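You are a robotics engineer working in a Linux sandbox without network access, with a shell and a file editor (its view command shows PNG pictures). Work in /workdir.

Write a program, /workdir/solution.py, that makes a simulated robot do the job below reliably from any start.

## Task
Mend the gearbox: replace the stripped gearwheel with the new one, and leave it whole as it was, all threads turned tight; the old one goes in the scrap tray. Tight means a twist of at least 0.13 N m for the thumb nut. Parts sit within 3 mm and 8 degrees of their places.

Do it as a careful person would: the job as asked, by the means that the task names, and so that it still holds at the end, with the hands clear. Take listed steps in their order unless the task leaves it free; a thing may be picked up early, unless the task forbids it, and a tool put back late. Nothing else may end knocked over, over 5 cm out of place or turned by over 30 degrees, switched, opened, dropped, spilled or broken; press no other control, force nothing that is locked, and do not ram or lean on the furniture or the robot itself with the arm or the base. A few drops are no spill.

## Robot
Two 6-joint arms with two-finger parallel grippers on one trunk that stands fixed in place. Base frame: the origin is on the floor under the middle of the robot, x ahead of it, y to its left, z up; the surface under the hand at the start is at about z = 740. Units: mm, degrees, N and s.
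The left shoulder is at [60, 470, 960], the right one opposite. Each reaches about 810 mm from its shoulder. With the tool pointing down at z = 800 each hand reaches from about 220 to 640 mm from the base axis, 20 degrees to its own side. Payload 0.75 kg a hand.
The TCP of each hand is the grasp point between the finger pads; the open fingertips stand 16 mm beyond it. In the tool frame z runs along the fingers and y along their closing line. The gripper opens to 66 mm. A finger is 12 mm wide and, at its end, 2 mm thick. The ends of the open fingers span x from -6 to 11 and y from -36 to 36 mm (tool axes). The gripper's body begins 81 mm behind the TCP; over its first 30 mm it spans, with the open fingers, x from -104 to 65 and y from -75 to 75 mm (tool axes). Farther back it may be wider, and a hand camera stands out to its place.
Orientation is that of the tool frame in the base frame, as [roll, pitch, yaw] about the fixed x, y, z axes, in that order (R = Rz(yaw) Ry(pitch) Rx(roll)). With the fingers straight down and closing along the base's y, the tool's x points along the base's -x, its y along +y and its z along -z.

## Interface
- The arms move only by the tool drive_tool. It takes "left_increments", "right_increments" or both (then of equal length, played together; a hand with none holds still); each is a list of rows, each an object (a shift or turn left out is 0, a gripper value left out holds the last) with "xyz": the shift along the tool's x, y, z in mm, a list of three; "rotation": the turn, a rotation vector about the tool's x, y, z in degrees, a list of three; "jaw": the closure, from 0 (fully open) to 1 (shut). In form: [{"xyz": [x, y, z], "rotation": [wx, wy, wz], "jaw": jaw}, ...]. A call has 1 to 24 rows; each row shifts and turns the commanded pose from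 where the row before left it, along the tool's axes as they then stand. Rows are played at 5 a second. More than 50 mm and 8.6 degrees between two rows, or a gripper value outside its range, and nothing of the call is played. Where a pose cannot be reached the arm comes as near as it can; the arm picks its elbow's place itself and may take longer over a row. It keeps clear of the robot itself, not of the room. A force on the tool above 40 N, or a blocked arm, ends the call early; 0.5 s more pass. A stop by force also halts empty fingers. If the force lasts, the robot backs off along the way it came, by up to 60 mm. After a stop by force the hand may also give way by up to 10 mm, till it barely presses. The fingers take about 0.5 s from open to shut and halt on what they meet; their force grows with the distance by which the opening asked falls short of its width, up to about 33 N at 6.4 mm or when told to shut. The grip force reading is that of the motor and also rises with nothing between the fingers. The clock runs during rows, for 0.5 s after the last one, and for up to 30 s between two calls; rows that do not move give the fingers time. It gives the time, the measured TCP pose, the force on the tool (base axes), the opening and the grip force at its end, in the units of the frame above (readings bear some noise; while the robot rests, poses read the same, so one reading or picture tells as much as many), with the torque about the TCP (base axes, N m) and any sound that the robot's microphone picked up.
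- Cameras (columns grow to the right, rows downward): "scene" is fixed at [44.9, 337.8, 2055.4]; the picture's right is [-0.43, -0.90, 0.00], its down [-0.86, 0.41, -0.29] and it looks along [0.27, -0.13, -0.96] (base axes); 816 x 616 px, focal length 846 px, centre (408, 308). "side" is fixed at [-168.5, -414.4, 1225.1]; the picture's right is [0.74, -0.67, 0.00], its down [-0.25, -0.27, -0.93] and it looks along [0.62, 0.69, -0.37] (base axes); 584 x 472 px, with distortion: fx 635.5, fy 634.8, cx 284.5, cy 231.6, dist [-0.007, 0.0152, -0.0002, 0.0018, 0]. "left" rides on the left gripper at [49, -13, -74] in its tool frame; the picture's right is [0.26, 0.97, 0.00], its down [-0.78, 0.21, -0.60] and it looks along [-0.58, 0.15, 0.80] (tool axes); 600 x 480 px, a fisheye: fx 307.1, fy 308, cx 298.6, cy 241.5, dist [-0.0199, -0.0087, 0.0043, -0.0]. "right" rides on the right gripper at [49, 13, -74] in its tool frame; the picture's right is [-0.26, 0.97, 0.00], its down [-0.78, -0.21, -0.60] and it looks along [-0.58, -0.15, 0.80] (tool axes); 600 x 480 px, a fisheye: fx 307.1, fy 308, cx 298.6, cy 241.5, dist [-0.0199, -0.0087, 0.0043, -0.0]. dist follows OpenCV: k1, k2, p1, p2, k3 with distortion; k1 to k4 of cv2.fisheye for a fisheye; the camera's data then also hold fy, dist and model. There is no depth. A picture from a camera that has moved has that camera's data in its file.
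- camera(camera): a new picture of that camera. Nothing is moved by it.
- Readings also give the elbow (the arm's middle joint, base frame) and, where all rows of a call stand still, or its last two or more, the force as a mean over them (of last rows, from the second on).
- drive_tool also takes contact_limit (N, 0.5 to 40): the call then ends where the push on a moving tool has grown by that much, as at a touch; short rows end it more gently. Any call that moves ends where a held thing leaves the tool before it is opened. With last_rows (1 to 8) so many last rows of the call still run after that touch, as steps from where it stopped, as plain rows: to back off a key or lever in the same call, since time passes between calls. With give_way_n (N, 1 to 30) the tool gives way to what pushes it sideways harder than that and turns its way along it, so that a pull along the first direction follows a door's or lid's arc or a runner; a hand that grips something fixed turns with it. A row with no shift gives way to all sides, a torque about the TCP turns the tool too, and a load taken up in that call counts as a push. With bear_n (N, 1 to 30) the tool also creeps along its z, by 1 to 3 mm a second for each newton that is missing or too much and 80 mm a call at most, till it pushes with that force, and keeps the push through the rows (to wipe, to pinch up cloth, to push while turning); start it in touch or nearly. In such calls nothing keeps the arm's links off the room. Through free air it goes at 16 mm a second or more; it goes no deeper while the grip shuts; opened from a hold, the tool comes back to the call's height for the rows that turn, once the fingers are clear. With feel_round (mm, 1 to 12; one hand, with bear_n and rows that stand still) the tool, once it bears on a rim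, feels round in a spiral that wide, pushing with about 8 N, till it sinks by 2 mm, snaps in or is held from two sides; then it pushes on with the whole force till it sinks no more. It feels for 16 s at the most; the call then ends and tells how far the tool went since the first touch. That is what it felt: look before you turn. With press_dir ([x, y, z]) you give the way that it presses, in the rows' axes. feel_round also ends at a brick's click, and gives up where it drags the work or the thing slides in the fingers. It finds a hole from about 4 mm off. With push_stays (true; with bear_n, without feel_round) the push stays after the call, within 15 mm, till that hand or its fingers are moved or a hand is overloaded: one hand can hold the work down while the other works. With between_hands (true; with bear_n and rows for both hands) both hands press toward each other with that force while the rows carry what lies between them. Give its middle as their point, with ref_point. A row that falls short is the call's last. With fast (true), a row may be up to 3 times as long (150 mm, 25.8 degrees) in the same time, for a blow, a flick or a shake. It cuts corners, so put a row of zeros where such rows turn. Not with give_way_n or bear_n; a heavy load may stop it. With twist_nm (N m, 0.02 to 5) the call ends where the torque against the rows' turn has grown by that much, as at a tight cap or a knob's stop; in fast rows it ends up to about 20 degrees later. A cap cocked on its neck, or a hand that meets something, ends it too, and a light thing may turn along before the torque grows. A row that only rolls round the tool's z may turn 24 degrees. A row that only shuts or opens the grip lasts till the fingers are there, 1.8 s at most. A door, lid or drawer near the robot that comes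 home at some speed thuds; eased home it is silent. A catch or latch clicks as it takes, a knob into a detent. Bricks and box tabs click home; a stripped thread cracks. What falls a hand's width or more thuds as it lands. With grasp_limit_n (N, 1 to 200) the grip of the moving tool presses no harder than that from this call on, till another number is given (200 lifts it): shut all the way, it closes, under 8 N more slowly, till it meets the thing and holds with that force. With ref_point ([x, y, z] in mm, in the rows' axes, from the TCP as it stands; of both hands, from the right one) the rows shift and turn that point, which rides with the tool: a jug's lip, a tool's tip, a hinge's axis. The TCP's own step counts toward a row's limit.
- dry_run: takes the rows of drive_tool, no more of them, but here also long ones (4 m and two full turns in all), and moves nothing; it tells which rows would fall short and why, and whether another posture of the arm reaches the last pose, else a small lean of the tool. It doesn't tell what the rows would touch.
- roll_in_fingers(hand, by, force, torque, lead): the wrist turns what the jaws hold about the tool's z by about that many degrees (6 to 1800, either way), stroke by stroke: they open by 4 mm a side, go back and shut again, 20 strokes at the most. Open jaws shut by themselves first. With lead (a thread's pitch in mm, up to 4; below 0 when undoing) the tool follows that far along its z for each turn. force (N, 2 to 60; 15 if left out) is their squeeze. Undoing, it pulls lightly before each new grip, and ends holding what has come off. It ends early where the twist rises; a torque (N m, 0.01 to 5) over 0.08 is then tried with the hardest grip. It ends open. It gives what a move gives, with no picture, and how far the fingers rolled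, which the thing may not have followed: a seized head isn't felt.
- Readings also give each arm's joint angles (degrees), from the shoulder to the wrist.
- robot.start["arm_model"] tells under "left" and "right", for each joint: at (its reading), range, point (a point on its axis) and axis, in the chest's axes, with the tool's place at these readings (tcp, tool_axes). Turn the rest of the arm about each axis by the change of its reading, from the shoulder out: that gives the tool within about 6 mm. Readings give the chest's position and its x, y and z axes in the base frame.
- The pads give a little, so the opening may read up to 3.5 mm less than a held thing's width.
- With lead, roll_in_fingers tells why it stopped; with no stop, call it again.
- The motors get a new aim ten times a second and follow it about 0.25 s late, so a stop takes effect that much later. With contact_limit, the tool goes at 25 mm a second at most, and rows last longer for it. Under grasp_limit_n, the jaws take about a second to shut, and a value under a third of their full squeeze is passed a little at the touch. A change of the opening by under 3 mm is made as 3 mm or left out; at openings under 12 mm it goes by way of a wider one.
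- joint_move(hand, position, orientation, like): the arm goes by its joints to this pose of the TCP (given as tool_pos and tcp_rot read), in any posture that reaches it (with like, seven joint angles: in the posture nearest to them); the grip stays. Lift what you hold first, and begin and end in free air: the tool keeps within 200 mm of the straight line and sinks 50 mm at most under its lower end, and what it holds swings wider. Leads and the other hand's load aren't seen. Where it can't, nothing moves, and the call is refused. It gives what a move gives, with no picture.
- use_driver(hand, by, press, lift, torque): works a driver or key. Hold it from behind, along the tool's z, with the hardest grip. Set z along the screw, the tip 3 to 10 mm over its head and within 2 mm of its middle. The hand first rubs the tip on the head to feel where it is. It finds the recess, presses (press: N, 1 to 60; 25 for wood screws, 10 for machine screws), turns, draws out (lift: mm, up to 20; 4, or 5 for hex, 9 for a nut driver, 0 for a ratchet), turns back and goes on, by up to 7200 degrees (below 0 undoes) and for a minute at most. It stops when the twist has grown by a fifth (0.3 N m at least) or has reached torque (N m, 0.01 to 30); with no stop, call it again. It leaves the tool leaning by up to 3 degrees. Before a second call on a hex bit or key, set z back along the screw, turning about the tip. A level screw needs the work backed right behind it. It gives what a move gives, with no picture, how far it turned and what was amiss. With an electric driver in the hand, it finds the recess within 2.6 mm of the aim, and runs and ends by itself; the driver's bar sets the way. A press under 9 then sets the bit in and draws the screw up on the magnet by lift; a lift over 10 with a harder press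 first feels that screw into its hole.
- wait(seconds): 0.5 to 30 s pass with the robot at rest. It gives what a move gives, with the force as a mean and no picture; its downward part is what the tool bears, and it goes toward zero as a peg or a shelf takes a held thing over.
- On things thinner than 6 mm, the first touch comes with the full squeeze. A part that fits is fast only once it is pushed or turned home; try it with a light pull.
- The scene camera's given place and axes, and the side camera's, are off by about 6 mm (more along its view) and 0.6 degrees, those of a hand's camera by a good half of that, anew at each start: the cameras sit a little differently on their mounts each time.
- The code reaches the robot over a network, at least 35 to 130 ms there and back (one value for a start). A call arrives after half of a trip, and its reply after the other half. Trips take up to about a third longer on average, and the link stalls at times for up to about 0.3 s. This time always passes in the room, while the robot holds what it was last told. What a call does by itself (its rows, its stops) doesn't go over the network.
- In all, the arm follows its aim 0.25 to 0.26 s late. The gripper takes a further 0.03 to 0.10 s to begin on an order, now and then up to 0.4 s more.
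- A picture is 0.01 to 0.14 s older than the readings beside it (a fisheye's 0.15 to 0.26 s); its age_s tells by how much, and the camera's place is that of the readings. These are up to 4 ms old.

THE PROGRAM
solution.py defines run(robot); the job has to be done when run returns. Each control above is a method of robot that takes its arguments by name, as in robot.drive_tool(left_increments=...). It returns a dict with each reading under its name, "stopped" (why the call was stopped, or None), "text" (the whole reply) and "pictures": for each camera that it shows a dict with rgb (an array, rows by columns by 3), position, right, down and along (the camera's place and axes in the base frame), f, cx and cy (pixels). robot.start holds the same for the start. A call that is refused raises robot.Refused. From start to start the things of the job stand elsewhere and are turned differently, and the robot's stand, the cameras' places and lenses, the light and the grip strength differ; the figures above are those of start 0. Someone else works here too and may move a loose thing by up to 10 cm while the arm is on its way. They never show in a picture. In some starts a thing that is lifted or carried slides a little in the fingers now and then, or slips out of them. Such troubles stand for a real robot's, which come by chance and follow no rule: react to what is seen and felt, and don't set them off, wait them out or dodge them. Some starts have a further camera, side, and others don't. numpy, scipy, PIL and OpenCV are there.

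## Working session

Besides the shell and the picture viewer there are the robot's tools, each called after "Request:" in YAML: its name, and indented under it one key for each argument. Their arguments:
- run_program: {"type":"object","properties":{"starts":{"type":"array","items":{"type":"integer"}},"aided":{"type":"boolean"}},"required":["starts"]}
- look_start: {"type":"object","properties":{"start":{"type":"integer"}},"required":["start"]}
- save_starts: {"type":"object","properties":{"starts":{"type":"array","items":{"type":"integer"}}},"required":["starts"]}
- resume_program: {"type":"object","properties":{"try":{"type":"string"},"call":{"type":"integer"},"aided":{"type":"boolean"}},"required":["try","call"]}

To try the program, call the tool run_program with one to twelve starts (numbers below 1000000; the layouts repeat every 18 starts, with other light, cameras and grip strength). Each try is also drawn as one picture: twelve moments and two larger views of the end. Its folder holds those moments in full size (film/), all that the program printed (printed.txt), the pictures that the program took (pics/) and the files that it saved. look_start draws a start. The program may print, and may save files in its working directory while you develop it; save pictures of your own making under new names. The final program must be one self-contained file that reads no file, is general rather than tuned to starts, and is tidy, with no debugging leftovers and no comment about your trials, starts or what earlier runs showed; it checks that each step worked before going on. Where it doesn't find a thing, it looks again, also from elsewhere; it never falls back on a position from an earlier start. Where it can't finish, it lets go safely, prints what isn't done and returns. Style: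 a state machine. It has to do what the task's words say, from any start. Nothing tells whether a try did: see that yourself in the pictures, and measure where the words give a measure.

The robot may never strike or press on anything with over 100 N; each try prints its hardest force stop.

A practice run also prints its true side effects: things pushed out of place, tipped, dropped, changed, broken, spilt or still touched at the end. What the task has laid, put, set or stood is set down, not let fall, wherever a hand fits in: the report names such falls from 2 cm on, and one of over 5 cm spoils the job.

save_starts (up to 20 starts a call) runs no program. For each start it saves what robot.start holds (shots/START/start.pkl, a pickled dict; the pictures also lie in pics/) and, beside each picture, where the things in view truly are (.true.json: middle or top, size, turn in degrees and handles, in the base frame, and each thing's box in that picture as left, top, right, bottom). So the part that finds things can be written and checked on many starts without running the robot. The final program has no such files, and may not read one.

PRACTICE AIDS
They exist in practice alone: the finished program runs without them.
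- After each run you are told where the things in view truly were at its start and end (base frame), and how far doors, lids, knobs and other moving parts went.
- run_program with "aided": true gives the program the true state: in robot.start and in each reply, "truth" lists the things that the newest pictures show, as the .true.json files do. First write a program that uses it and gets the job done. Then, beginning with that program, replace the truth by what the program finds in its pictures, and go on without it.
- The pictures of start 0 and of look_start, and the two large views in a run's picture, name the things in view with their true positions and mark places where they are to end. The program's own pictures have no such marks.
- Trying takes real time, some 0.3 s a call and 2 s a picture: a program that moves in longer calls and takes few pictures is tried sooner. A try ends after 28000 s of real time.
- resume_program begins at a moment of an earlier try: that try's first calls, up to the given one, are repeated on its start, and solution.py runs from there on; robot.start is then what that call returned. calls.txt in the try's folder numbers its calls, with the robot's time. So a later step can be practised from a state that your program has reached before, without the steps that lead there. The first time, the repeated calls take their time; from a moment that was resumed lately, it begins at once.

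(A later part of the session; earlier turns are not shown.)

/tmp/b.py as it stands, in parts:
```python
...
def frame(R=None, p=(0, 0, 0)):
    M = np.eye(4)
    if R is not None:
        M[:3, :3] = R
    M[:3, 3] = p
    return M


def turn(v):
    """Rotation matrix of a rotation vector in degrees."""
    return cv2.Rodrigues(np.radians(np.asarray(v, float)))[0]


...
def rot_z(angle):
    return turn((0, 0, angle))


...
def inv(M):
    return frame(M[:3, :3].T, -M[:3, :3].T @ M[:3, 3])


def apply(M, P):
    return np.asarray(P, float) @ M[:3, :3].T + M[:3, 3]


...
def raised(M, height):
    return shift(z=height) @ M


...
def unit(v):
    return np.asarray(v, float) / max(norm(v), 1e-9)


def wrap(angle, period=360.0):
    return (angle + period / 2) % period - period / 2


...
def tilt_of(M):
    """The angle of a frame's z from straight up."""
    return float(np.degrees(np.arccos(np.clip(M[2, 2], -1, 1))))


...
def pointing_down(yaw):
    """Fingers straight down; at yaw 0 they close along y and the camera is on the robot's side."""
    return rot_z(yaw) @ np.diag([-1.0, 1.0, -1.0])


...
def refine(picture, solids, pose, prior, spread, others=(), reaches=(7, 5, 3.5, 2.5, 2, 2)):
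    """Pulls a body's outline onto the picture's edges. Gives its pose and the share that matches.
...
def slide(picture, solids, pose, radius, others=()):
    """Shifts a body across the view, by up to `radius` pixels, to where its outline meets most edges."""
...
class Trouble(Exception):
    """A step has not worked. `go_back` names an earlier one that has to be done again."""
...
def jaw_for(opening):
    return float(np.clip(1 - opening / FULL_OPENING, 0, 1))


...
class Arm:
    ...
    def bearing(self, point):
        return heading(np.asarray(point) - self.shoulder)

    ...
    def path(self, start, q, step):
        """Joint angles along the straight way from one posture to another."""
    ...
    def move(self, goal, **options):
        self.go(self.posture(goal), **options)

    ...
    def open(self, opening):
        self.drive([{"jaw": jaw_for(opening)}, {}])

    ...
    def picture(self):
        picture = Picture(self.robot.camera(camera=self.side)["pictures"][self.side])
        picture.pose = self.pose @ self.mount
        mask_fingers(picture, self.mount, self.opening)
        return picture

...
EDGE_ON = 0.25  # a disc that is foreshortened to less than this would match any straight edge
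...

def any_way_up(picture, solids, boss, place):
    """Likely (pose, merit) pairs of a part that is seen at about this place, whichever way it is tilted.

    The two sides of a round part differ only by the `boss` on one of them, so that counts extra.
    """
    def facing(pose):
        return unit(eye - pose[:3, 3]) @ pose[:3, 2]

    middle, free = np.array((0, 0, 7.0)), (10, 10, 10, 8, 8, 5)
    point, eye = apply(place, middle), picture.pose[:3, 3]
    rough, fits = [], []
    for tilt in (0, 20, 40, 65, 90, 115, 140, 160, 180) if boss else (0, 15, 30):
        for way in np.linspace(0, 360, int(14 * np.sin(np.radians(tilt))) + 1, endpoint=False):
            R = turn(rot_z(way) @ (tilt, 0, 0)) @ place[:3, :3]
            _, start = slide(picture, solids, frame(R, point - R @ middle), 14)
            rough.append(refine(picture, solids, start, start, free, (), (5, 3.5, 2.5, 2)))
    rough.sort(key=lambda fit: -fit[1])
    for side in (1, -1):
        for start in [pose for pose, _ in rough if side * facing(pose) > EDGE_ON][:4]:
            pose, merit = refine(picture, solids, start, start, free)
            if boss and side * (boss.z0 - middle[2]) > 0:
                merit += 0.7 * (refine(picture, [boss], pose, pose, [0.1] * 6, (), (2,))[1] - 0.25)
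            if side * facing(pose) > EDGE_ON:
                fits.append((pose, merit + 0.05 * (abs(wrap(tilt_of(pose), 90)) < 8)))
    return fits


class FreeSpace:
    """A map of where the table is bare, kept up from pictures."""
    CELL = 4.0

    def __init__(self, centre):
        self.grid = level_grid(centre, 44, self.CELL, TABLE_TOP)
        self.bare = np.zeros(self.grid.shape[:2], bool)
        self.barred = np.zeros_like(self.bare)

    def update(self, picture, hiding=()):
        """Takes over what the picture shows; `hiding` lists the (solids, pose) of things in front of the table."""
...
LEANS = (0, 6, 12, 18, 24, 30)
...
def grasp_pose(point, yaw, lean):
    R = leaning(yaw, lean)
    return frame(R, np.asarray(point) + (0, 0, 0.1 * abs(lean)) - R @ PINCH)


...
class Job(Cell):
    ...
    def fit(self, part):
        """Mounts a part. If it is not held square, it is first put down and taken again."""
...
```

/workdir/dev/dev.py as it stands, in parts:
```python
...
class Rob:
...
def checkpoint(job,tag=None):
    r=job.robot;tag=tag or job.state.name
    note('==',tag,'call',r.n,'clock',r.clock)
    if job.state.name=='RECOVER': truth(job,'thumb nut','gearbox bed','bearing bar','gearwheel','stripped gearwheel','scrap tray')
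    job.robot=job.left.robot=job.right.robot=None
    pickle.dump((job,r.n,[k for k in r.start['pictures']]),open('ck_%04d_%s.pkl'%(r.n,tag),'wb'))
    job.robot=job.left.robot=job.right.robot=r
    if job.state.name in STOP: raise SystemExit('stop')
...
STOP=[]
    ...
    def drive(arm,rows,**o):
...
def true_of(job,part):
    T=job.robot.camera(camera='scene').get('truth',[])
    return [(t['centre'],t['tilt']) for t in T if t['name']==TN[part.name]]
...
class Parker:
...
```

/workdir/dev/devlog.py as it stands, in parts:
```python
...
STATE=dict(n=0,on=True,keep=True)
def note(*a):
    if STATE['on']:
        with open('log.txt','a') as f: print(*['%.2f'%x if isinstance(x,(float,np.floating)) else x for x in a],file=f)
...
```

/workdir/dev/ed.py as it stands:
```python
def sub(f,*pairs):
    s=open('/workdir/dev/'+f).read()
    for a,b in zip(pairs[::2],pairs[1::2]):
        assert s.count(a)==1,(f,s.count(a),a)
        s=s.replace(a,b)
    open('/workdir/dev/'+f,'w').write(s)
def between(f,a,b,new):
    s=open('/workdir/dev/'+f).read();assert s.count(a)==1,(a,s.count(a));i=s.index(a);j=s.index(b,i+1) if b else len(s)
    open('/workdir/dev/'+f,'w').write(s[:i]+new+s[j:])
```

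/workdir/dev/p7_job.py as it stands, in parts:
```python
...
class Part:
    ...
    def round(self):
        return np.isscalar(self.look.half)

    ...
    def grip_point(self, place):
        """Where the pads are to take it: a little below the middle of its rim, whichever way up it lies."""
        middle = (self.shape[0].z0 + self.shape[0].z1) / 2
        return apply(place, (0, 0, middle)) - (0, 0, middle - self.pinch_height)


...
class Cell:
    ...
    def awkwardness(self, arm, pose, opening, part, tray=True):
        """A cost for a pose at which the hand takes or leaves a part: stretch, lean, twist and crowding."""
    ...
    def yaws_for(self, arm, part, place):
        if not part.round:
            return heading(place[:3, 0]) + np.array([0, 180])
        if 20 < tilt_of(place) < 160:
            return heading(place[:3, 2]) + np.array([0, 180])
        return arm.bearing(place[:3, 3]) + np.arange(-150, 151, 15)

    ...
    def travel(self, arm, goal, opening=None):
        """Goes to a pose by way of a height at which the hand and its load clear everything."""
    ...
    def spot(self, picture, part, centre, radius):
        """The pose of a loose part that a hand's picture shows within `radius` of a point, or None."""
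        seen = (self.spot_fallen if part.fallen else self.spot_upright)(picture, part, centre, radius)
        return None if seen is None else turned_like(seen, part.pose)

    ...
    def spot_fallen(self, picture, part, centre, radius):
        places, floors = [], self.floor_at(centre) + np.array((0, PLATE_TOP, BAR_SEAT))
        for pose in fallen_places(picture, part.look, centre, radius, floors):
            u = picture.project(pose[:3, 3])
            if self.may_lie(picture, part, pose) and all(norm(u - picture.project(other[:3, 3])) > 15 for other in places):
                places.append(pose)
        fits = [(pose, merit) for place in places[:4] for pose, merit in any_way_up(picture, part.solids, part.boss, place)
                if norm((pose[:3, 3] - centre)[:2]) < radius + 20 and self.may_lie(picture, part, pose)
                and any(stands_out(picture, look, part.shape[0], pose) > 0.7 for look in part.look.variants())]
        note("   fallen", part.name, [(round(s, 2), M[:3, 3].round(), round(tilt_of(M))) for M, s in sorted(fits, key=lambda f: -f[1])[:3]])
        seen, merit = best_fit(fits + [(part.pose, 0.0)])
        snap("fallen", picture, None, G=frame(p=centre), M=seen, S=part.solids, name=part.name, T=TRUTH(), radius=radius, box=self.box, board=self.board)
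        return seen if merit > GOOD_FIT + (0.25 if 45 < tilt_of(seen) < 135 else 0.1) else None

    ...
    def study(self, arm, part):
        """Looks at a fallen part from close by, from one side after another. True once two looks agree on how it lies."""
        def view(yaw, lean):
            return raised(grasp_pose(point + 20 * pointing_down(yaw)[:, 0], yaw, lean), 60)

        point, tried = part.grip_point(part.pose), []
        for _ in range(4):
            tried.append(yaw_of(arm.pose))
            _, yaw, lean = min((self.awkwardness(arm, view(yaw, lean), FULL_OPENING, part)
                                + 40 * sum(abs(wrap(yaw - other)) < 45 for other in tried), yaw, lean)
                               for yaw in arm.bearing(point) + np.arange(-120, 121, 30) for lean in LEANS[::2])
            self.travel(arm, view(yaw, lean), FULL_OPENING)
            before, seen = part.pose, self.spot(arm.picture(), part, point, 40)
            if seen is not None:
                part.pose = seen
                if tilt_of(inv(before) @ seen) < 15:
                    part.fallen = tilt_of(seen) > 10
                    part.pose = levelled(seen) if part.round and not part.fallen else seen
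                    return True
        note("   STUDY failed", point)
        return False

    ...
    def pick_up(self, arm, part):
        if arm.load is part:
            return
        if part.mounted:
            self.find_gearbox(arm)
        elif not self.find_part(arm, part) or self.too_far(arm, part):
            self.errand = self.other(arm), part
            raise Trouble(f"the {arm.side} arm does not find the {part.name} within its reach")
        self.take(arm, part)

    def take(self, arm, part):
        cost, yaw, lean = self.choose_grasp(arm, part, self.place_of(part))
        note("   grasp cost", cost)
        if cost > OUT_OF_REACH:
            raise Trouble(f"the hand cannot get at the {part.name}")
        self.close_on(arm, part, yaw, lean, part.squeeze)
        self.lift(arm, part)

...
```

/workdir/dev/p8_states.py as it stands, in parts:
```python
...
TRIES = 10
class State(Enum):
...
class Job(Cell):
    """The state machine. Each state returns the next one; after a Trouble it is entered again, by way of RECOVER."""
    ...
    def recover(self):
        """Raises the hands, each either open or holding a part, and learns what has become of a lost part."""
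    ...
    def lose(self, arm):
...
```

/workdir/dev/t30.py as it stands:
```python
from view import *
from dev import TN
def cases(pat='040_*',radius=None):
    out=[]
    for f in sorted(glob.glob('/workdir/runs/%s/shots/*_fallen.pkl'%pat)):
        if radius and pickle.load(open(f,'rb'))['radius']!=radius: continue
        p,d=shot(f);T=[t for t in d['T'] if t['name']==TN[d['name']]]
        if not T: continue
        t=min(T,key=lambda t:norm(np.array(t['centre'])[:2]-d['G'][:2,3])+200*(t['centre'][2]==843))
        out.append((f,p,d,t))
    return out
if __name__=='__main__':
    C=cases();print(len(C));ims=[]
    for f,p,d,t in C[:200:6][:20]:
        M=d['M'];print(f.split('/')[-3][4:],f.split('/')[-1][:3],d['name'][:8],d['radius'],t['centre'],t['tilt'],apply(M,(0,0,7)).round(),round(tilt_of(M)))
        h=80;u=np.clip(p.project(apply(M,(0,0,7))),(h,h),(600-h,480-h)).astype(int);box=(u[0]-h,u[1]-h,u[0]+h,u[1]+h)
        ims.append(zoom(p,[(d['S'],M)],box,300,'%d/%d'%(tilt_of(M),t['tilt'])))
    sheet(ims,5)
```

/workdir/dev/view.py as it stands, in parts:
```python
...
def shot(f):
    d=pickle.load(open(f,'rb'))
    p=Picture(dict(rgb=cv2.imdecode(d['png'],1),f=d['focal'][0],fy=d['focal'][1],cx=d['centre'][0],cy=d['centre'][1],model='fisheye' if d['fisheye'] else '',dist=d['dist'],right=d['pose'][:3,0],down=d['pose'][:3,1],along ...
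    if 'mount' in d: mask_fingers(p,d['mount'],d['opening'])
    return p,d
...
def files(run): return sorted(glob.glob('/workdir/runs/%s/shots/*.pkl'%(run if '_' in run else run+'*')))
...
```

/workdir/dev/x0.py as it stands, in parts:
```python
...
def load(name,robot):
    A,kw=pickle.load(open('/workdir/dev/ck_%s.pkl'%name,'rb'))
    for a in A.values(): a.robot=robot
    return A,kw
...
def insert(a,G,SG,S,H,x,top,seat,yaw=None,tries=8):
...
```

```bash
cd /workdir/dev; mkdir -p old/v050; cp p[1-8]*.py old/v050/; grep -n "def turned_like" -A8 p1_geom.py; grep -n "def tilt_of" -A4 p1_geom.py; python - <<'E'
from ed import *
between('p5_find.py','def any_way_up(','class FreeSpace','''def any_way_up(picture, solids, boss, place):
    """Likely (pose, merit) pairs of a part that is seen at about this place, whichever way it is tilted.

    The two sides of a round part differ only by the `boss` on one of them, so that counts extra.
    The bar has none and is alike on both, but it may lie on a narrow side.
    """
    def facing(pose):
        return unit(eye - pose[:3, 3]) @ pose[:3, 2]

    middle, free = np.array((0, 0, 7.0)), (10, 10, 10, 8, 8, 5)
    point, eye = apply(place, middle), picture.pose[:3, 3]
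    tilts, rolls, edge_on = ((0, 20, 40, 65, 90, 115, 140, 160, 180), (0,), EDGE_ON) if boss else ((0, 15, 30), (0, 90, -90), 0)
    rough, fits = [], []
    for tilt, roll in itertools.product(tilts, rolls):
        for way in np.linspace(0, 360, int(14 * np.sin(np.radians(tilt))) + 1, endpoint=False):
            R = turn(rot_z(way) @ (tilt, 0, 0)) @ place[:3, :3] @ turn((roll, 0, 0))
            _, start = slide(picture, solids, frame(R, point - R @ middle), 14)
            rough.append(refine(picture, solids, start, start, free, (), (5, 3.5, 2.5, 2)))
    rough.sort(key=lambda fit: -fit[1])
    for side in (1, -1) if boss else (1,):
        for start in [pose for pose, _ in rough if side * facing(pose) > edge_on][:4]:
            pose, merit = refine(picture, solids, start, start, free)
            if boss and side * (boss.z0 - middle[2]) > 0:
                merit += 0.7 * (refine(picture, [boss], pose, pose, [0.1] * 6, (), (2,))[1] - 0.25)
            if side * facing(pose) > edge_on:
                fits.append((pose, merit + 0.05 * (abs(wrap(tilt_of(pose), 90)) < 8)))
    return fits


''')
sub('p7_job.py','(0.25 if 45 < tilt_of(seen) < 135 else 0.1)','(0.25 if part.round and 45 < tilt_of(seen) < 135 else 0.1)',
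'''                if tilt_of(inv(before) @ seen) < 15:''','''                if abs(wrap(tilt_of(inv(before) @ seen), 360 if part.round else 180)) < 15:''',
'''            raise Trouble(f"the {arm.side} arm does not find the {part.name} within its reach")
''','''            raise Trouble(f"the {arm.side} arm does not find the {part.name} within its reach")
        elif not part.round and abs(part.pose[2, 1]) > 0.6:
            self.topple(arm, part)
            raise Trouble(f"the {part.name} lay on its narrow side")
''',
'''    def take(self, arm, part):''','''    def topple(self, arm, part):
        """Tips the bar onto a broad side, by a push of the shut fingers against its upper edge."""
        def pushing(distance, side, yaw, lean):
            return grasp_pose(point + distance * side * unit(part.pose[:3, 2] * (1, 1, 0)), yaw, lean)

        point = part.grip_point(part.pose) + (0, 0, 5)
        push = min(itertools.product((1, -1), self.yaws_for(arm, part, part.pose), LEANS),
                   key=lambda push: sum(self.awkwardness(arm, pushing(far, *push), 0, part) for far in (-25, 15, 45)))
        note("   TOPPLE", push, point)
        self.travel(arm, raised(pushing(-25, *push), 50), opening=0)
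        arm.move(pushing(-25, *push), step=8)
        arm.move(pushing(15, *push), step=4, learn=False)

    def take(self, arm, part):''')
E
python build.py /tmp/b.py; cat > t39.py <<'E'
from t30 import *
import devlog,time
devlog.STATE.update(on=False,keep=False)
job=pickle.load(open(glob.glob('/workdir/runs/050_start11/ck_0300*')[0],'rb'))[0]
for f in files('050_start11')[72:82]:
    p,d=shot(f);t=time.time();M=job.spot(p,job.bar,d['G'][:3,3],d['radius'])
    print(f[-14:],M is not None and (apply(M,(0,0,5)).round(),round(tilt_of(M)),M[2,:3]),round(time.time()-t,1))
E
timeout 300 python t39.py
```

```text
94:def turned_like(M, other):
95-    """The pose of a thing that looks the same from both ends, with its x toward that of another pose."""
96-    return M @ frame(rot_z(180 * (M[:3, 0] @ other[:3, 0] < 0)))
97-
98-
99-def levelled(M, height=None):
100-    return frame(rot_z(heading(M[:3, 0])), (M[0, 3], M[1, 3], M[2, 3] if height is None else height))
75:def tilt_of(M):
76-    """The angle of a frame's z from straight up."""
77-    return float(np.degrees(np.arccos(np.clip(M[2, 2], -1, 1))))
78-
79-
long 896 128
/tmp/b.py 2051 lines
073_fallen.pkl (array([404., 231., 759.]), 76, array([ 0.12, -0.97,  0.24])) 3.0
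074_fallen.pkl (array([402., 233., 756.]), 101, array([ 0.41,  0.89, -0.19])) 3.8
075_fallen.pkl False 4.0
076_fallen.pkl False 4.0
077_fallen.pkl False 2.8
078_fallen.pkl False 2.3
079_fallen.pkl (array([404., 231., 763.]), 75, array([ 0.15, -0.95,  0.27])) 2.3
080_fallen.pkl False 2.3
081_fallen.pkl False 2.3
082_fallen.pkl False 1.0
```

```bash
cd /workdir/dev; python - <<'E'
from ed import *
sub('p5_find.py','''    tilts, rolls, edge_on = ((0, 20, 40, 65, 90, 115, 140, 160, 180), (0,), EDGE_ON) if boss else ((0, 15, 30), (0, 90, -90), 0)
''','''    tilts, rolls = ((0, 20, 40, 65, 90, 115, 140, 160, 180), (0,)) if boss else ((0, 15, 30), (0, 90, -90))
    edge_on = EDGE_ON if boss else 0.0
''')
E
cat >> dev.py <<'E'
# ---- dropping the bar
def bars(robot,count,seed=0):
    STOP[:]=['REMOVE_BAR'];job=Job(Rob(robot));rng=np.random.default_rng(int(abs(robot.start['left_tool_pos'][0]*10))+seed)
    try: job.run()
    except SystemExit: pass
    STOP[:]=[];L,part=job.left,job.bar
    for k in range(count):
        try:
            job.pick_up(L,part)
            P=apply(job.box,(rng.uniform(-120,0),rng.uniform(-60,60),rng.uniform(135,160)));P[0]=np.clip(P[0],340,470)
            if k%3==2: P=np.array((rng.uniform(360,450),rng.uniform(220,330),TRAVEL_HEIGHT))
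            R=pointing_down(L.bearing(P)+rng.uniform(-90,90));R=R@turn((rng.choice((0,20,-20,30,-30)),rng.uniform(-10,10),0))
            job.travel(L,frame(R,P+(0,0,12)))
            L.drive([{'jaw':jaw_for(part.width+14)},{},{},{}]);job.lose(L);job.robot.wait(seconds=2)
        except Trouble as t:
            note('TROUBLE before drop',t);print('before drop:',t);job.recover();continue
        before=true_of(job,part);n=job.robot.n;note('DROP',part.name,P,before);job.checkpoint('D%d'%k)
        job.troubles.clear();job.state=State.REMOVE_BAR
        job.remove_bar=Parker(job,part);job.run();del job.remove_bar
        print(k,before,'->',true_of(job,part),job.robot.n-n,'calls')
        if max(job.troubles.values(),default=0)>=TRIES: return
E
cat > ../solution.py <<'E'
import sys;sys.path.insert(0,'/workdir/dev')
import dev
def run(robot): dev.bars(robot,6)
E
```

```text
(no output)
```

Request:
run_program:
  starts: [2,3,7,11,14,17]
  aided: true

```text
start 2: the program ran to its end; ended at 934 s after 518 calls; force stops 5, the hardest at 47 N; side effects: none; picture: runs/051_start2/film.png
truly, at the start (base frame, mm): gearbox bed middle [351.0, 24.0, 799.0], turned -75.0 degrees; idler gear middle [346.0, 41.0, 809.0], turned -75.0 degrees; gearwheel middle [490.0, 141.0, 757.0], turned -158.0 degrees; bearing bar middle [351.0, 24.0, 831.0], turned -75.0 degrees; thumb nut middle [334.0, 84.0, 843.0], turned -75.0 degrees; thumb nut middle [367.0, -35.0, 843.0], turned -75.0 degrees; stripped gearwheel middle [355.0, 8.0, 817.0], turned -75.0 degrees; scrap top [417.0, -156.0, 753.0], turned -91.0 degrees; scrap tray middle [417.0, -156.0, 760.0], turned -91.0 degrees; gearbox work board middle [381.0, 13.0, 744.0], turned -91.0 degrees
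truly, at the end (base frame, mm): gearbox bed middle [345.0, 35.0, 799.0], turned -75.0 degrees; idler gear middle [341.0, 51.0, 810.0], turned -76.0 degrees; gearwheel middle [500.0, 123.0, 757.0], turned -157.0 degrees; bearing bar middle [350.0, 38.0, 825.0], turned 19.0 degrees; thumb nut middle [416.0, 305.0, 747.0], turned -99.0 degrees; thumb nut middle [299.0, 316.0, 747.0], turned -105.0 degrees; stripped gearwheel middle [350.0, 18.0, 817.0], turned -74.0 degrees; scrap top [428.0, -175.0, 753.0], turned -91.0 degrees; blue club t-shirt middle [464.0, -465.0, 775.0], its own corners (two of the hem, then the upper outer ends) [[488.0, -525.0, 741.0], [441.0, -474.0, 741.0], [475.0, -359.0, 741.0], [503.0, -440.0, 741.0]], the middle of its top edge [486.0, -449.0, 817.0], 17% lying open; scrap tray middle [428.0, -175.0, 760.0], turned -91.0 degrees; tape measure middle [650.0, 554.0, 773.0], turned -115.0 degrees
While taking the bearing bar off: the fingers have missed the bearing bar.
While taking the bearing bar off: the fingers have missed the bearing bar.
While taking the bearing bar off: the fingers have missed the bearing bar.
!! 315 stopped in row 4 (left hand): the force on the tool passed its limit at 40 N (the readings []
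While taking the bearing bar off: the left arm was stopped: stopped in row 4 (left hand): the force on the tool passed its limit at 40 N (the readings are from after the stop); the commanded pose is now the measured one.
While taking the bearing bar off: the fingers have missed the bearing bar.
!! 377 stopped in row 5 (left hand): the force on the tool passed its limit at 42 N (the readings []
While taking the bearing bar off: the left arm was stopped: stopped in row 5 (left hand): the force on the tool passed its limit at 42 N (the readings are from after the stop); the commanded pose is now the measured one.
While taking the bearing bar off: the fingers have missed the bearing bar.
!! 439 stopped in row 5 (left hand): the force on the tool passed its limit at 47 N (the readings []
While taking the bearing bar off: the left arm was stopped: stopped in row 5 (left hand): the force on the tool passed its limit at 47 N (the readings are from after the stop); the commanded pose is now the measured one.
!! 467 stopped in row 5 (left hand): the force on the tool passed its limit at 47 N (the readings []
While taking the bearing bar off: the left arm was stopped: stopped in row 5 (left hand): the force on the tool passed its limit at 47 N (the readings are from after the stop); the commanded pose is now the measured one.
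!! 512 stopped in row 5 (left hand): the force on the tool passed its limit at 40 N (the readings []
While taking the bearing bar off: the left arm was stopped: stopped in row 5 (left hand): the force on the tool passed its limit at 40 N (the readings are from after the stop); the commanded pose is now the measured one.
Not done: taking the bearing bar off; putting the stripped gearwheel in the scrap tray; fitting the new gearwheel; fitting the bearing bar; screwing the thumb nuts tight; checking the mended gearbox; putting the gearbox back.
0 [([333.0, 68.0, 825.0], 4)] -> [([350.0, 38.0, 825.0], 4)] 312 calls

start 3: the program ran to its end; ended at 803 s after 465 calls; force stops 0; side effects: gb bridge was dropped, not set down; picture: runs/051_start3/film.png
truly, at the start (base frame, mm): gearbox bed middle [337.0, 58.0, 799.0], turned -82.0 degrees; idler gear middle [335.0, 75.0, 809.0], turned -82.0 degrees; gearwheel middle [460.0, 145.0, 757.0], turned 149.0 degrees; bearing bar middle [337.0, 58.0, 831.0], turned -82.0 degrees; thumb nut middle [329.0, 120.0, 843.0], turned -82.0 degrees; thumb nut middle [346.0, -3.0, 843.0], turned -82.0 degrees; stripped gearwheel middle [340.0, 42.0, 817.0], turned -82.0 degrees; scrap top [417.0, -159.0, 753.0], turned 156.0 degrees; scrap tray middle [417.0, -159.0, 760.0], turned 156.0 degrees; gearbox work board middle [391.0, -10.0, 744.0], turned -82.0 degrees; gearbox leaflet middle [702.0, 39.0, 873.0], turned -95.0 degrees
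truly, at the end (base frame, mm): 
0 [([326.0, 176.0, 754.0], 180)] -> [] 35 calls
!! 252 stopped in row 6 (left hand): the held thing left the tool; the commanded pose is now the  []
before drop: the left arm was stopped: stopped in row 6 (left hand): the held thing left the tool; the commanded pose is now the measured one
2 [([370.0, 268.0, 745.0], 180)] -> [([354.0, 421.0, 745.0], 180)] 29 calls
While taking the bearing bar off: the bearing bar lay on its narrow side.
3 [([311.0, 194.0, 776.0], 26)] -> [([360.0, 420.0, 745.0], 0)] 47 calls
4 [([439.0, 83.0, 754.0], 180)] -> [] 27 calls
5 [([426.0, 300.0, 745.0], 180)] -> [] 32 calls

start 7: the program ran to its end; ended at 1134 s after 580 calls; force stops 0; side effects: gb bridge was dropped, not set down; picture: runs/051_start7/film.png
truly, at the start (base frame, mm): gearbox bed middle [347.0, 99.0, 799.0], turned -55.0 degrees; idler gear middle [337.0, 112.0, 809.0], turned -55.0 degrees; gearwheel middle [501.0, 230.0, 757.0], turned -21.0 degrees; bearing bar middle [347.0, 99.0, 831.0], turned -55.0 degrees; thumb nut middle [311.0, 149.0, 843.0], turned -55.0 degrees; thumb nut middle [383.0, 48.0, 843.0], turned -55.0 degrees; stripped gearwheel middle [357.0, 85.0, 817.0], turned -55.0 degrees; scrap top [341.0, -84.0, 753.0], turned 92.0 degrees; scrap tray middle [341.0, -84.0, 760.0], turned 92.0 degrees; gearbox work board middle [352.0, 70.0, 744.0], turned -101.0 degrees; gearbox leaflet middle [696.0, 15.0, 873.0], turned -96.0 degrees
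truly, at the end (base frame, mm): gearbox bed middle [347.0, 98.0, 799.0], turned -55.0 degrees; idler gear middle [337.0, 112.0, 809.0], turned -56.0 degrees; gearwheel middle [502.0, 229.0, 757.0], turned -22.0 degrees; bearing bar middle [370.0, 421.0, 745.0], turned -9.0 degrees; thumb nut middle [463.0, 343.0, 747.0], turned -119.0 degrees; thumb nut middle [494.0, 403.0, 747.0], turned -124.0 degrees; stripped gearwheel middle [357.0, 85.0, 817.0], turned -55.0 degrees; scrap top [341.0, -84.0, 753.0], turned 92.0 degrees; blue club t-shirt middle [464.0, -465.0, 775.0], its own corners (two of the hem, then the upper outer ends) [[488.0, -525.0, 741.0], [441.0, -474.0, 741.0], [475.0, -359.0, 741.0], [503.0, -440.0, 741.0]], the middle of its top edge [486.0, -449.0, 817.0], 17% lying open; tape measure middle [650.0, 554.0, 773.0], turned -115.0 degrees; gearbox work board middle [352.0, 70.0, 744.0], turned -101.0 degrees; enamel mug middle [750.0, 464.0, 780.0], turned -40.0 degrees; glue bottle middle [770.0, 564.0, 827.0], turned -80.0 degrees
0 [([339.0, 216.0, 754.0], 0)] -> [([372.0, 421.0, 745.0], 0)] 30 calls
1 [([418.0, 216.0, 754.0], 0)] -> [([373.0, 421.0, 745.0], 0)] 29 calls
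2 [([410.0, 242.0, 754.0], 0)] -> [([373.0, 420.0, 745.0], 0)] 27 calls
While taking the bearing bar off: the bearing bar lay on its narrow side.
While taking the bearing bar off: the bearing bar lay on its narrow side.
While taking the bearing bar off: the bearing bar lay on its narrow side.
3 [([364.0, 204.0, 782.0], 25)] -> [([372.0, 421.0, 745.0], 0)] 173 calls
4 [([383.0, 193.0, 754.0], 180)] -> [([372.0, 420.0, 745.0], 180)] 29 calls
5 [([446.0, 255.0, 754.0], 180)] -> [([370.0, 421.0, 745.0], 180)] 27 calls

start 11: the program ran to its end; ended at 1289 s after 654 calls; force stops 0; side effects: none; picture: runs/051_start11/film.png
truly, at the start (base frame, mm): gearbox bed middle [407.0, 74.0, 799.0], turned -104.0 degrees; idler gear middle [411.0, 91.0, 809.0], turned -104.0 degrees; gearwheel middle [510.0, 122.0, 757.0], turned -79.0 degrees; bearing bar middle [406.0, 74.0, 831.0], turned -104.0 degrees; thumb nut middle [422.0, 134.0, 843.0], turned -104.0 degrees; thumb nut middle [391.0, 14.0, 843.0], turned -104.0 degrees; stripped gearwheel middle [402.0, 58.0, 817.0], turned -104.0 degrees; scrap top [459.0, -111.0, 753.0], turned -93.0 degrees; scrap tray middle [459.0, -111.0, 760.0], turned -93.0 degrees; gearbox work board middle [428.0, 59.0, 744.0], turned -93.0 degrees; blue club t-shirt middle [514.0, -415.0, 775.0], its own corners (two of the hem, then the upper outer ends) [[538.0, -475.0, 741.0], [491.0, -424.0, 741.0], [525.0, -309.0, 741.0], [553.0, -390.0, 741.0]], the middle of its top edge [536.0, -399.0, 817.0], 17% lying open
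truly, at the end (base frame, mm): gearbox bed middle [381.0, 80.0, 799.0], turned -106.0 degrees; idler gear middle [386.0, 97.0, 809.0], turned -102.0 degrees; gearwheel middle [510.0, 122.0, 757.0], turned -79.0 degrees; bearing bar middle [414.0, 494.0, 745.0], turned 7.0 degrees; thumb nut middle [488.0, 402.0, 747.0], turned -124.0 degrees; thumb nut middle [465.0, 343.0, 747.0], turned -131.0 degrees; stripped gearwheel middle [377.0, 64.0, 817.0], turned -153.0 degrees; scrap top [460.0, -111.0, 753.0], turned -93.0 degrees; blue club t-shirt middle [514.0, -415.0, 775.0], its own corners (two of the hem, then the upper outer ends) [[538.0, -475.0, 741.0], [491.0, -424.0, 741.0], [525.0, -309.0, 741.0], [553.0, -390.0, 741.0]], the middle of its top edge [536.0, -399.0, 817.0], 17% lying open; tape measure middle [700.0, 604.0, 773.0], turned -115.0 degrees; enamel mug middle [800.0, 514.0, 780.0], turned -40.0 degrees; glue bottle middle [820.0, 614.0, 827.0], turned -80.0 degrees
0 [([274.0, 27.0, 745.0], 0)] -> [([362.0, 408.0, 745.0], 0)] 31 calls
While taking the bearing bar off: the left arm does not find the bearing bar within its reach.
While fetching a part with the other arm: the right arm does not find the bearing bar within its reach.
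While taking the bearing bar off: the bearing bar lay on its narrow side.
While taking the bearing bar off: there is no free place for the bearing bar.
1 [([325.0, 165.0, 778.0], 28)] -> [([417.0, 494.0, 745.0], 0)] 228 calls
2 [([401.0, 324.0, 751.0], 5)] -> [([415.0, 494.0, 745.0], 0)] 29 calls
3 [([325.0, 179.0, 754.0], 0)] -> [([414.0, 495.0, 745.0], 0)] 33 calls
4 [([297.0, 132.0, 752.0], 9)] -> [([414.0, 494.0, 745.0], 0)] 30 calls
before drop: the bearing bar lay on its narrow side

start 14: the program ran to its end; ended at 1605 s after 736 calls; force stops 0; side effects: gb bridge on the floor; picture: runs/051_start14/film.png
truly, at the start (base frame, mm): gearbox bed middle [368.0, 118.0, 799.0], turned -82.0 degrees; idler gear middle [366.0, 135.0, 809.0], turned -82.0 degrees; gearwheel middle [478.0, 288.0, 757.0], turned 34.0 degrees; bearing bar middle [368.0, 118.0, 831.0], turned -82.0 degrees; thumb nut middle [360.0, 180.0, 843.0], turned -82.0 degrees; thumb nut middle [376.0, 57.0, 843.0], turned -82.0 degrees; stripped gearwheel middle [370.0, 102.0, 817.0], turned -82.0 degrees; scrap top [500.0, -20.0, 753.0], turned -113.0 degrees; gearbox work board middle [416.0, 57.0, 744.0], turned -88.0 degrees; scrap tray middle [500.0, -20.0, 760.0], turned -113.0 degrees
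truly, at the end (base frame, mm): gearbox bed middle [364.0, 115.0, 799.0], turned -79.0 degrees; idler gear middle [361.0, 132.0, 809.0], turned -78.0 degrees; gearwheel middle [478.0, 288.0, 757.0], turned 34.0 degrees; bearing bar middle [301.0, 63.0, 5.0], turned -66.0 degrees; thumb nut middle [318.0, 348.0, 747.0], turned -88.0 degrees; thumb nut middle [403.0, 347.0, 747.0], turned -88.0 degrees; stripped gearwheel middle [368.0, 99.0, 817.0], turned -77.0 degrees; scrap top [501.0, -20.0, 753.0], turned -113.0 degrees; blue club t-shirt middle [564.0, -465.0, 775.0], its own corners (two of the hem, then the upper outer ends) [[589.0, -524.0, 741.0], [541.0, -474.0, 741.0], [575.0, -359.0, 741.0], [603.0, -440.0, 741.0]], the middle of its top edge [586.0, -449.0, 817.0], 17% lying open
0 [([435.0, 207.0, 754.0], 0)] -> [([390.0, 465.0, 745.0], 0)] 29 calls
While taking the bearing bar off: the left arm does not find the bearing bar within its reach.
While fetching a part with the other arm: the right arm does not find the bearing bar within its reach.
While taking the bearing bar off: the left arm does not find the bearing bar within its reach.
While fetching a part with the other arm: the right arm does not find the bearing bar within its reach.
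While taking the bearing bar off: the left arm does not find the bearing bar within its reach.
While fetching a part with the other arm: the right arm does not find the bearing bar within its reach.
While taking the bearing bar off: the left arm does not find the bearing bar within its reach.
While fetching a part with the other arm: the right arm does not find the bearing bar within its reach.
While taking the bearing bar off: the left arm does not find the bearing bar within its reach.
While fetching a part with the other arm: the right arm does not find the bearing bar within its reach.
Not done: taking the bearing bar off; putting the stripped gearwheel in the scrap tray; fitting the new gearwheel; fitting the bearing bar; screwing the thumb nuts tight; checking the mended gearbox; putting the gearbox back.
1 [([301.0, 63.0, 5.0], 0)] -> [([301.0, 63.0, 5.0], 0)] 516 calls

start 17: the program ran to its end; ended at 1524 s after 780 calls; force stops 5, the hardest at 46 N; side effects: none; picture: runs/051_start17/film.png
truly, at the start (base frame, mm): gearbox bed middle [326.0, 200.0, 799.0], turned -86.0 degrees; idler gear middle [325.0, 217.0, 809.0], turned -86.0 degrees; gearwheel middle [436.0, 254.0, 757.0], turned -82.0 degrees; bearing bar middle [326.0, 200.0, 831.0], turned -86.0 degrees; thumb nut middle [322.0, 262.0, 843.0], turned -86.0 degrees; thumb nut middle [330.0, 138.0, 843.0], turned -86.0 degrees; stripped gearwheel middle [327.0, 183.0, 817.0], turned -86.0 degrees; scrap top [457.0, -46.0, 753.0], turned -12.0 degrees; gearbox work board middle [395.0, 67.0, 744.0], turned -88.0 degrees; scrap tray middle [457.0, -46.0, 760.0], turned -12.0 degrees; gearbox leaflet middle [684.0, 144.0, 873.0], turned -101.0 degrees
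truly, at the end (base frame, mm): gearbox bed middle [296.0, 197.0, 799.0], turned -76.0 degrees; idler gear middle [292.0, 213.0, 809.0], turned -71.0 degrees; gearwheel middle [412.0, 222.0, 757.0], turned -99.0 degrees; bearing bar middle [355.0, 459.0, 745.0], turned -180.0 degrees; thumb nut middle [505.0, 403.0, 747.0], turned 176.0 degrees; thumb nut middle [516.0, 475.0, 747.0], turned -175.0 degrees; stripped gearwheel middle [299.0, 180.0, 817.0], turned -93.0 degrees; scrap top [448.0, -46.0, 753.0], turned -10.0 degrees; blue club t-shirt middle [464.0, -465.0, 775.0], its own corners (two of the hem, then the upper outer ends) [[488.0, -525.0, 741.0], [441.0, -474.0, 741.0], [475.0, -359.0, 741.0], [503.0, -440.0, 741.0]], the middle of its top edge [486.0, -449.0, 817.0], 17% lying open; tape measure middle [650.0, 554.0, 773.0], turned -115.0 degrees; enamel mug middle [750.0, 464.0, 780.0], turned -40.0 degrees; gearbox work board middle [382.0, 65.0, 744.0], turned -86.0 degrees; glue bottle middle [770.0, 564.0, 827.0], turned -80.0 degrees
], 0)] 36 calls
!! 377 stopped in row 4 (left hand): the force on the tool passed its limit at 46 N (the readings []
While taking the bearing bar off: the left arm was stopped: stopped in row 4 (left hand): the force on the tool passed its limit at 46 N (the readings are from after the stop); the commanded pose is now the measured one.
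!! 391 stopped in row 4 (left hand): the force on the tool passed its limit at 43 N (the readings []
While taking the bearing bar off: the left arm was stopped: stopped in row 4 (left hand): the force on the tool passed its limit at 43 N (the readings are from after the stop); the commanded pose is now the measured one.
While taking the bearing bar off: the fingers have missed the bearing bar.
!! 427 stopped in row 4 (left hand): the force on the tool passed its limit at 46 N (the readings []
While taking the bearing bar off: the left arm was stopped: stopped in row 4 (left hand): the force on the tool passed its limit at 46 N (the readings are from after the stop); the commanded pose is now the measured one.
2 [([372.0, 245.0, 754.0], 180)] -> [([352.0, 454.0, 745.0], 180)] 100 calls
3 [([369.0, 299.0, 754.0], 173)] -> [([356.0, 457.0, 745.0], 180)] 35 calls
While taking the bearing bar off: the bearing bar lay on its narrow side.
While taking the bearing bar off: the bearing bar lay on its narrow side.
While taking the bearing bar off: the bearing bar lay on its narrow side.
While taking the bearing bar off: the bearing bar lay on its narrow side.
While taking the bearing bar off: the bearing bar lay on its narrow side.
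While taking the bearing bar off: the bearing bar lay on its narrow side.
!! 688 stopped in row 10 (left hand): the force on the tool passed its limit at 40 N (the reading []
While taking the bearing bar off: the left arm was stopped: stopped in row 10 (left hand): the force on the tool passed its limit at 40 N (the readings are from after the stop); the commanded pose is now the measured one.
While taking the bearing bar off: the bearing bar lay on its narrow side.
While taking the bearing bar off: the fingers have missed the bearing bar.
4 [([381.0, 206.0, 760.0], 90)] -> [([355.0, 458.0, 745.0], 0)] 225 calls
!! 774 stopped in row 5 (left hand): the force on the tool passed its limit at 40 N (the readings []
before drop: the left arm was stopped: stopped in row 5 (left hand): the force on the tool passed its limit at 40 N (the readings are from after the stop); the commanded pose is now the measured one
```

```bash
cd /workdir; grep -A34 "^DROP" runs/051_start2/log.txt | cut -c1-210 | grep -v TRUE | head -36; echo; awk '/^DROP/{n++} n==3' runs/051_start17/log.txt | grep -v "TRUE\|^==" | cut -c1-210 | head -24
```

```text
DROP bearing bar [340.    70.19 906.07] [([333.0, 68.0, 825.0], 4)]
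== D0 call 206 clock 379.60
== REMOVE_BAR call 206 clock 379.60
   fallen bearing bar [(0.84, array([336.,  74., 818.]), 1), (0.83, array([336.,  74., 818.]), 1), (0.83, array([336.,  74., 818.]), 1)]
   slanted 0.70 0.72 7.77
   spot right thumb nut 0.70 [ 113.83  -13.23    4.48    0.13    0.48 -146.06]
   spot new gearwheel 0.81 [-10.03  -0.36   3.88   0.21  -0.53  -0.  ]
   fallen bearing bar [(0.83, array([336.,  74., 818.]), 3), (0.83, array([336.,  74., 818.]), 3), (0.59, array([333.,  63., 803.]), 18)]
   grasp cost 62.53
   closer 0.83 [-0.04  0.78  1.11  0.22  0.15  0.04]
   closer 0.81 [ 0.49 -0.3  -0.15  0.31  0.   -0.02]
   grasp bearing bar 18.51 0 [ 1.4  -2.49  4.56  0.36  0.19  0.32]
TROUBLE the fingers have missed the bearing bar
== RECOVER call 222 clock 412.40
== REMOVE_BAR call 228 clock 419.40
   slanted 0.43 0.52 9.74
   spot bearing bar 0.43 [ 38.2   18.52 -71.17  -1.18  -2.33   0.36]
   slanted 0.39 0.42 5.92
   spot bearing bar 0.39 [ 46.64  -7.22 -58.    -1.94  -2.85   0.8 ]
   fallen bearing bar [(0.93, array([336.,  75., 819.]), 7), (0.92, array([336.,  74., 819.]), 4), (0.92, array([336.,  74., 819.]), 4)]
   spot new gearwheel 0.80 [ 1.33 -0.59 -1.06 -0.    0.05  0.  ]
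   fallen bearing bar [(0.81, array([336.,  74., 818.]), 3), (0.81, array([336.,  74., 818.]), 3), (0.67, array([335.,  76., 824.]), 7)]
   grasp cost 64.65
   closer 0.83 [ 0.33  0.79  0.83  0.24  0.16 -0.02]
   closer 0.81 [0.05 0.15 0.35 0.22 0.14 0.03]
   grasp bearing bar 18.58 0 [ 0.98 -3.19  4.27  0.57 -0.37 -0.34]
TROUBLE the fingers have missed the bearing bar
== RECOVER call 255 clock 467.60
== REMOVE_BAR call 261 clock 474.30
   slanted 0.42 0.51 8.28
   spot bearing bar 0.42 [ 39.42  18.67 -73.08  -1.77  -2.24   0.78]
   slanted 0.34 0.43 8.49
   spot bearing bar 0.34 [ 46.94  -6.21 -57.5   -2.4   -2.61   2.99]

DROP bearing bar [389.2  270.02 899.  ] [([372.0, 245.0, 754.0], 180)]
   fallen bearing bar [(0.88, array([381., 247., 748.]), 7), (0.87, array([374., 236., 825.]), 96), (0.87, array([381., 247., 748.]), 6)]
   spot left thumb nut 0.79 [-2.58 -1.92  4.49  0.11  0.09 -0.  ]
   spot new gearwheel 0.82 [ 0.42 -0.02  0.22  0.33  0.43  0.  ]
   fallen bearing bar [(0.9, array([379., 247., 749.]), 0), (0.9, array([379., 247., 749.]), 0), (0.9, array([379., 247., 749.]), 0)]
   grasp cost 89.93
   closer 0.87 [ 0.22 -0.43  0.16  0.35 -0.54 -0.22]
  !! 377 771.50 stopped in row 4 (left hand): the force on the tool passed its limit at 46 N (the readings are from after the stop); the commanded pose is now the measured one []
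TROUBLE the left arm was stopped: stopped in row 4 (left hand): the force on the tool passed its limit at 46 N (the readings are from after the stop); the commanded pose is now the measured one
   spot bearing bar 0.80 [  0.82   0.33   0.13  -0.97  -0.86 178.96]
   spot left thumb nut 0.81 [ 0.39 -0.42 -0.44 -0.26 -0.25 -0.  ]
   spot new gearwheel 0.78 [-0.19 -0.45  0.11 -0.12 -0.06 -0.  ]
   grasp cost 86.28
   closer 0.86 [-0.1  -0.13 -0.08 -0.    0.08 -0.08]
  !! 391 791.60 stopped in row 4 (left hand): the force on the tool passed its limit at 43 N (the readings are from after the stop); the commanded pose is now the measured one []
TROUBLE the left arm was stopped: stopped in row 4 (left hand): the force on the tool passed its limit at 43 N (the readings are from after the stop); the commanded pose is now the measured one
   spot bearing bar 0.81 [  -0.95    0.21   -0.03   -0.26    0.42 -179.69]
   spot left thumb nut 0.81 [-0.26  0.12 -0.09  0.03  0.16  0.  ]
   spot new gearwheel 0.82 [-0.8   0.31 -0.43  0.04 -0.2   0.  ]
   grasp cost 89.45
   closer 0.86 [ 0.42 -0.05  0.13  0.03  0.13 -0.05]
   closer 0.83 [-0.39  0.15 -0.09  0.07 -0.14 -0.14]
   grasp bearing bar -80.05 0 [12.18 -1.58 11.61 -1.23 -1.94  0.52]
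TROUBLE the fingers have missed the bearing bar
```

```bash
cd /workdir; awk '/^DROP/{n++} n==5' runs/051_start17/log.txt | grep  "TRUE\|TOPPLE\|STUDY" | sed 's/.*TRUE.*\(.bearing bar[^)]*\)).*/\1/' | cut -c1-210 | head -24; awk '/^DROP/{n++} n==4' runs/051_start7/log.txt | grep  "TRUE\|TOPPLE\|STUDY\|fallen" | sed 's/.*TRUE.*\(.bearing bar[^)]*\)).*/\1/' | cut -c1-190 | head -16; ls runs/051_start2/shots | sed -n 30,42p | tr '\n' ' '
```

```text
   TOPPLE (-1, np.float64(-64.8758970152961), 0) [389.64 208.44 764.25]
'bearing bar', [412.0, 215.0, 760.0], -64.0, 90
   TOPPLE (-1, np.float64(-65.22970401489222), 0) [424.04 221.47 763.83]
'bearing bar', [383.0, 204.0, 760.0], -66.0, 90
   TOPPLE (1, np.float64(-66.5625985635721), 0) [389.69 205.05 763.83]
'bearing bar', [412.0, 211.0, 760.0], -66.0, 90
   TOPPLE (-1, np.float64(-65.87623588700198), 0) [422.51 215.81 763.82]
'bearing bar', [384.0, 197.0, 760.0], -60.0, 90
   TOPPLE (1, np.float64(-60.615735178301684), 0) [388.08 194.1  764.69]
'bearing bar', [407.0, 206.0, 760.0], -59.0, 90
   TOPPLE (-1, np.float64(-55.72614783434585), 0) [418.02 199.73 751.58]
'bearing bar', [372.0, 191.0, 760.0], -72.0, 90
   TOPPLE (1, np.float64(-72.0416831916603), 0) [368.29 185.92 750.6 ]
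'bearing bar', [363.0, 181.0, 760.0], -73.0, 90
   TOPPLE (1, np.float64(-72.7181634030323), 0) [371.06 183.05 763.9 ]
'bearing bar', [368.0, 185.0, 754.0], -71.0, 0
'bearing bar', [372.0, 185.0, 754.0], -71.0, 0
   fallen bearing bar [(0.54, array([360., 204., 792.]), 13), (0.49, array([341., 167., 830.]), 86), (0.42, array([340., 161., 824.]), 72)]
   fallen bearing bar [(0.58, array([358., 198., 789.]), 24), (0.56, array([374., 202., 748.]), 11), (0.56, array([374., 202., 748.]), 11)]
   fallen bearing bar []
   fallen bearing bar [(0.58, array([374., 213., 763.]), 12), (0.58, array([374., 213., 763.]), 12), (0.56, array([341., 175., 804.]), 29)]
   fallen bearing bar [(0.87, array([362., 207., 761.]), 96)]
   fallen bearing bar [(0.74, array([357., 201., 810.]), 77), (0.57, array([382., 243., 750.]), 24), (0.52, array([352., 175., 808.]), 100)]
   fallen bearing bar [(0.48, array([371., 205., 759.]), 16), (0.47, array([372., 205., 758.]), 13), (0.4, array([360., 214., 802.]), 77)]
   fallen bearing bar [(0.54, array([372., 207., 804.]), 69), (0.54, array([359., 204., 757.]), 99), (0.44, array([374., 207., 807.]), 73)]
   fallen bearing bar [(0.79, array([353., 207., 766.]), 68), (0.74, array([365., 197., 803.]), 68), (0.71, array([343., 214., 764.]), 112)]
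   STUDY failed [366.74 204.69 760.08]
   fallen bearing bar []
   fallen bearing bar [(0.73, array([349., 164., 797.]), 89), (0.72, array([353., 178., 799.]), 84), (0.7, array([364., 202., 804.]), 84)]
   fallen bearing bar [(0.62, array([378., 154., 758.]), 113), (0.51, array([352., 194., 795.]), 25), (0.5, array([355., 205., 797.]), 5)]
   fallen bearing bar [(0.56, array([346., 157., 808.]), 83), (0.5, array([348., 166., 792.]), 15)]
   fallen bearing bar [(0.53, array([364., 176., 833.]), 105), (0.5, array([352., 151., 798.]), 74), (0.48, array([344., 155., 803.]), 106)]
   fallen bearing bar [(0.62, array([347., 158., 808.]), 96), (0.61, array([338., 131., 835.]), 96), (0.58, array([346., 157., 800.]), 96)]
030_fix.pkl 031_fix.pkl 032_fix.pkl 033_held.pkl 034_parking.pkl 035_held.pkl 036_findbox.pkl 037_fix.pkl 038_fix.pkl 039_held.pkl 040_fallen.pkl 041_spot.pkl 042_spot.pkl 
```

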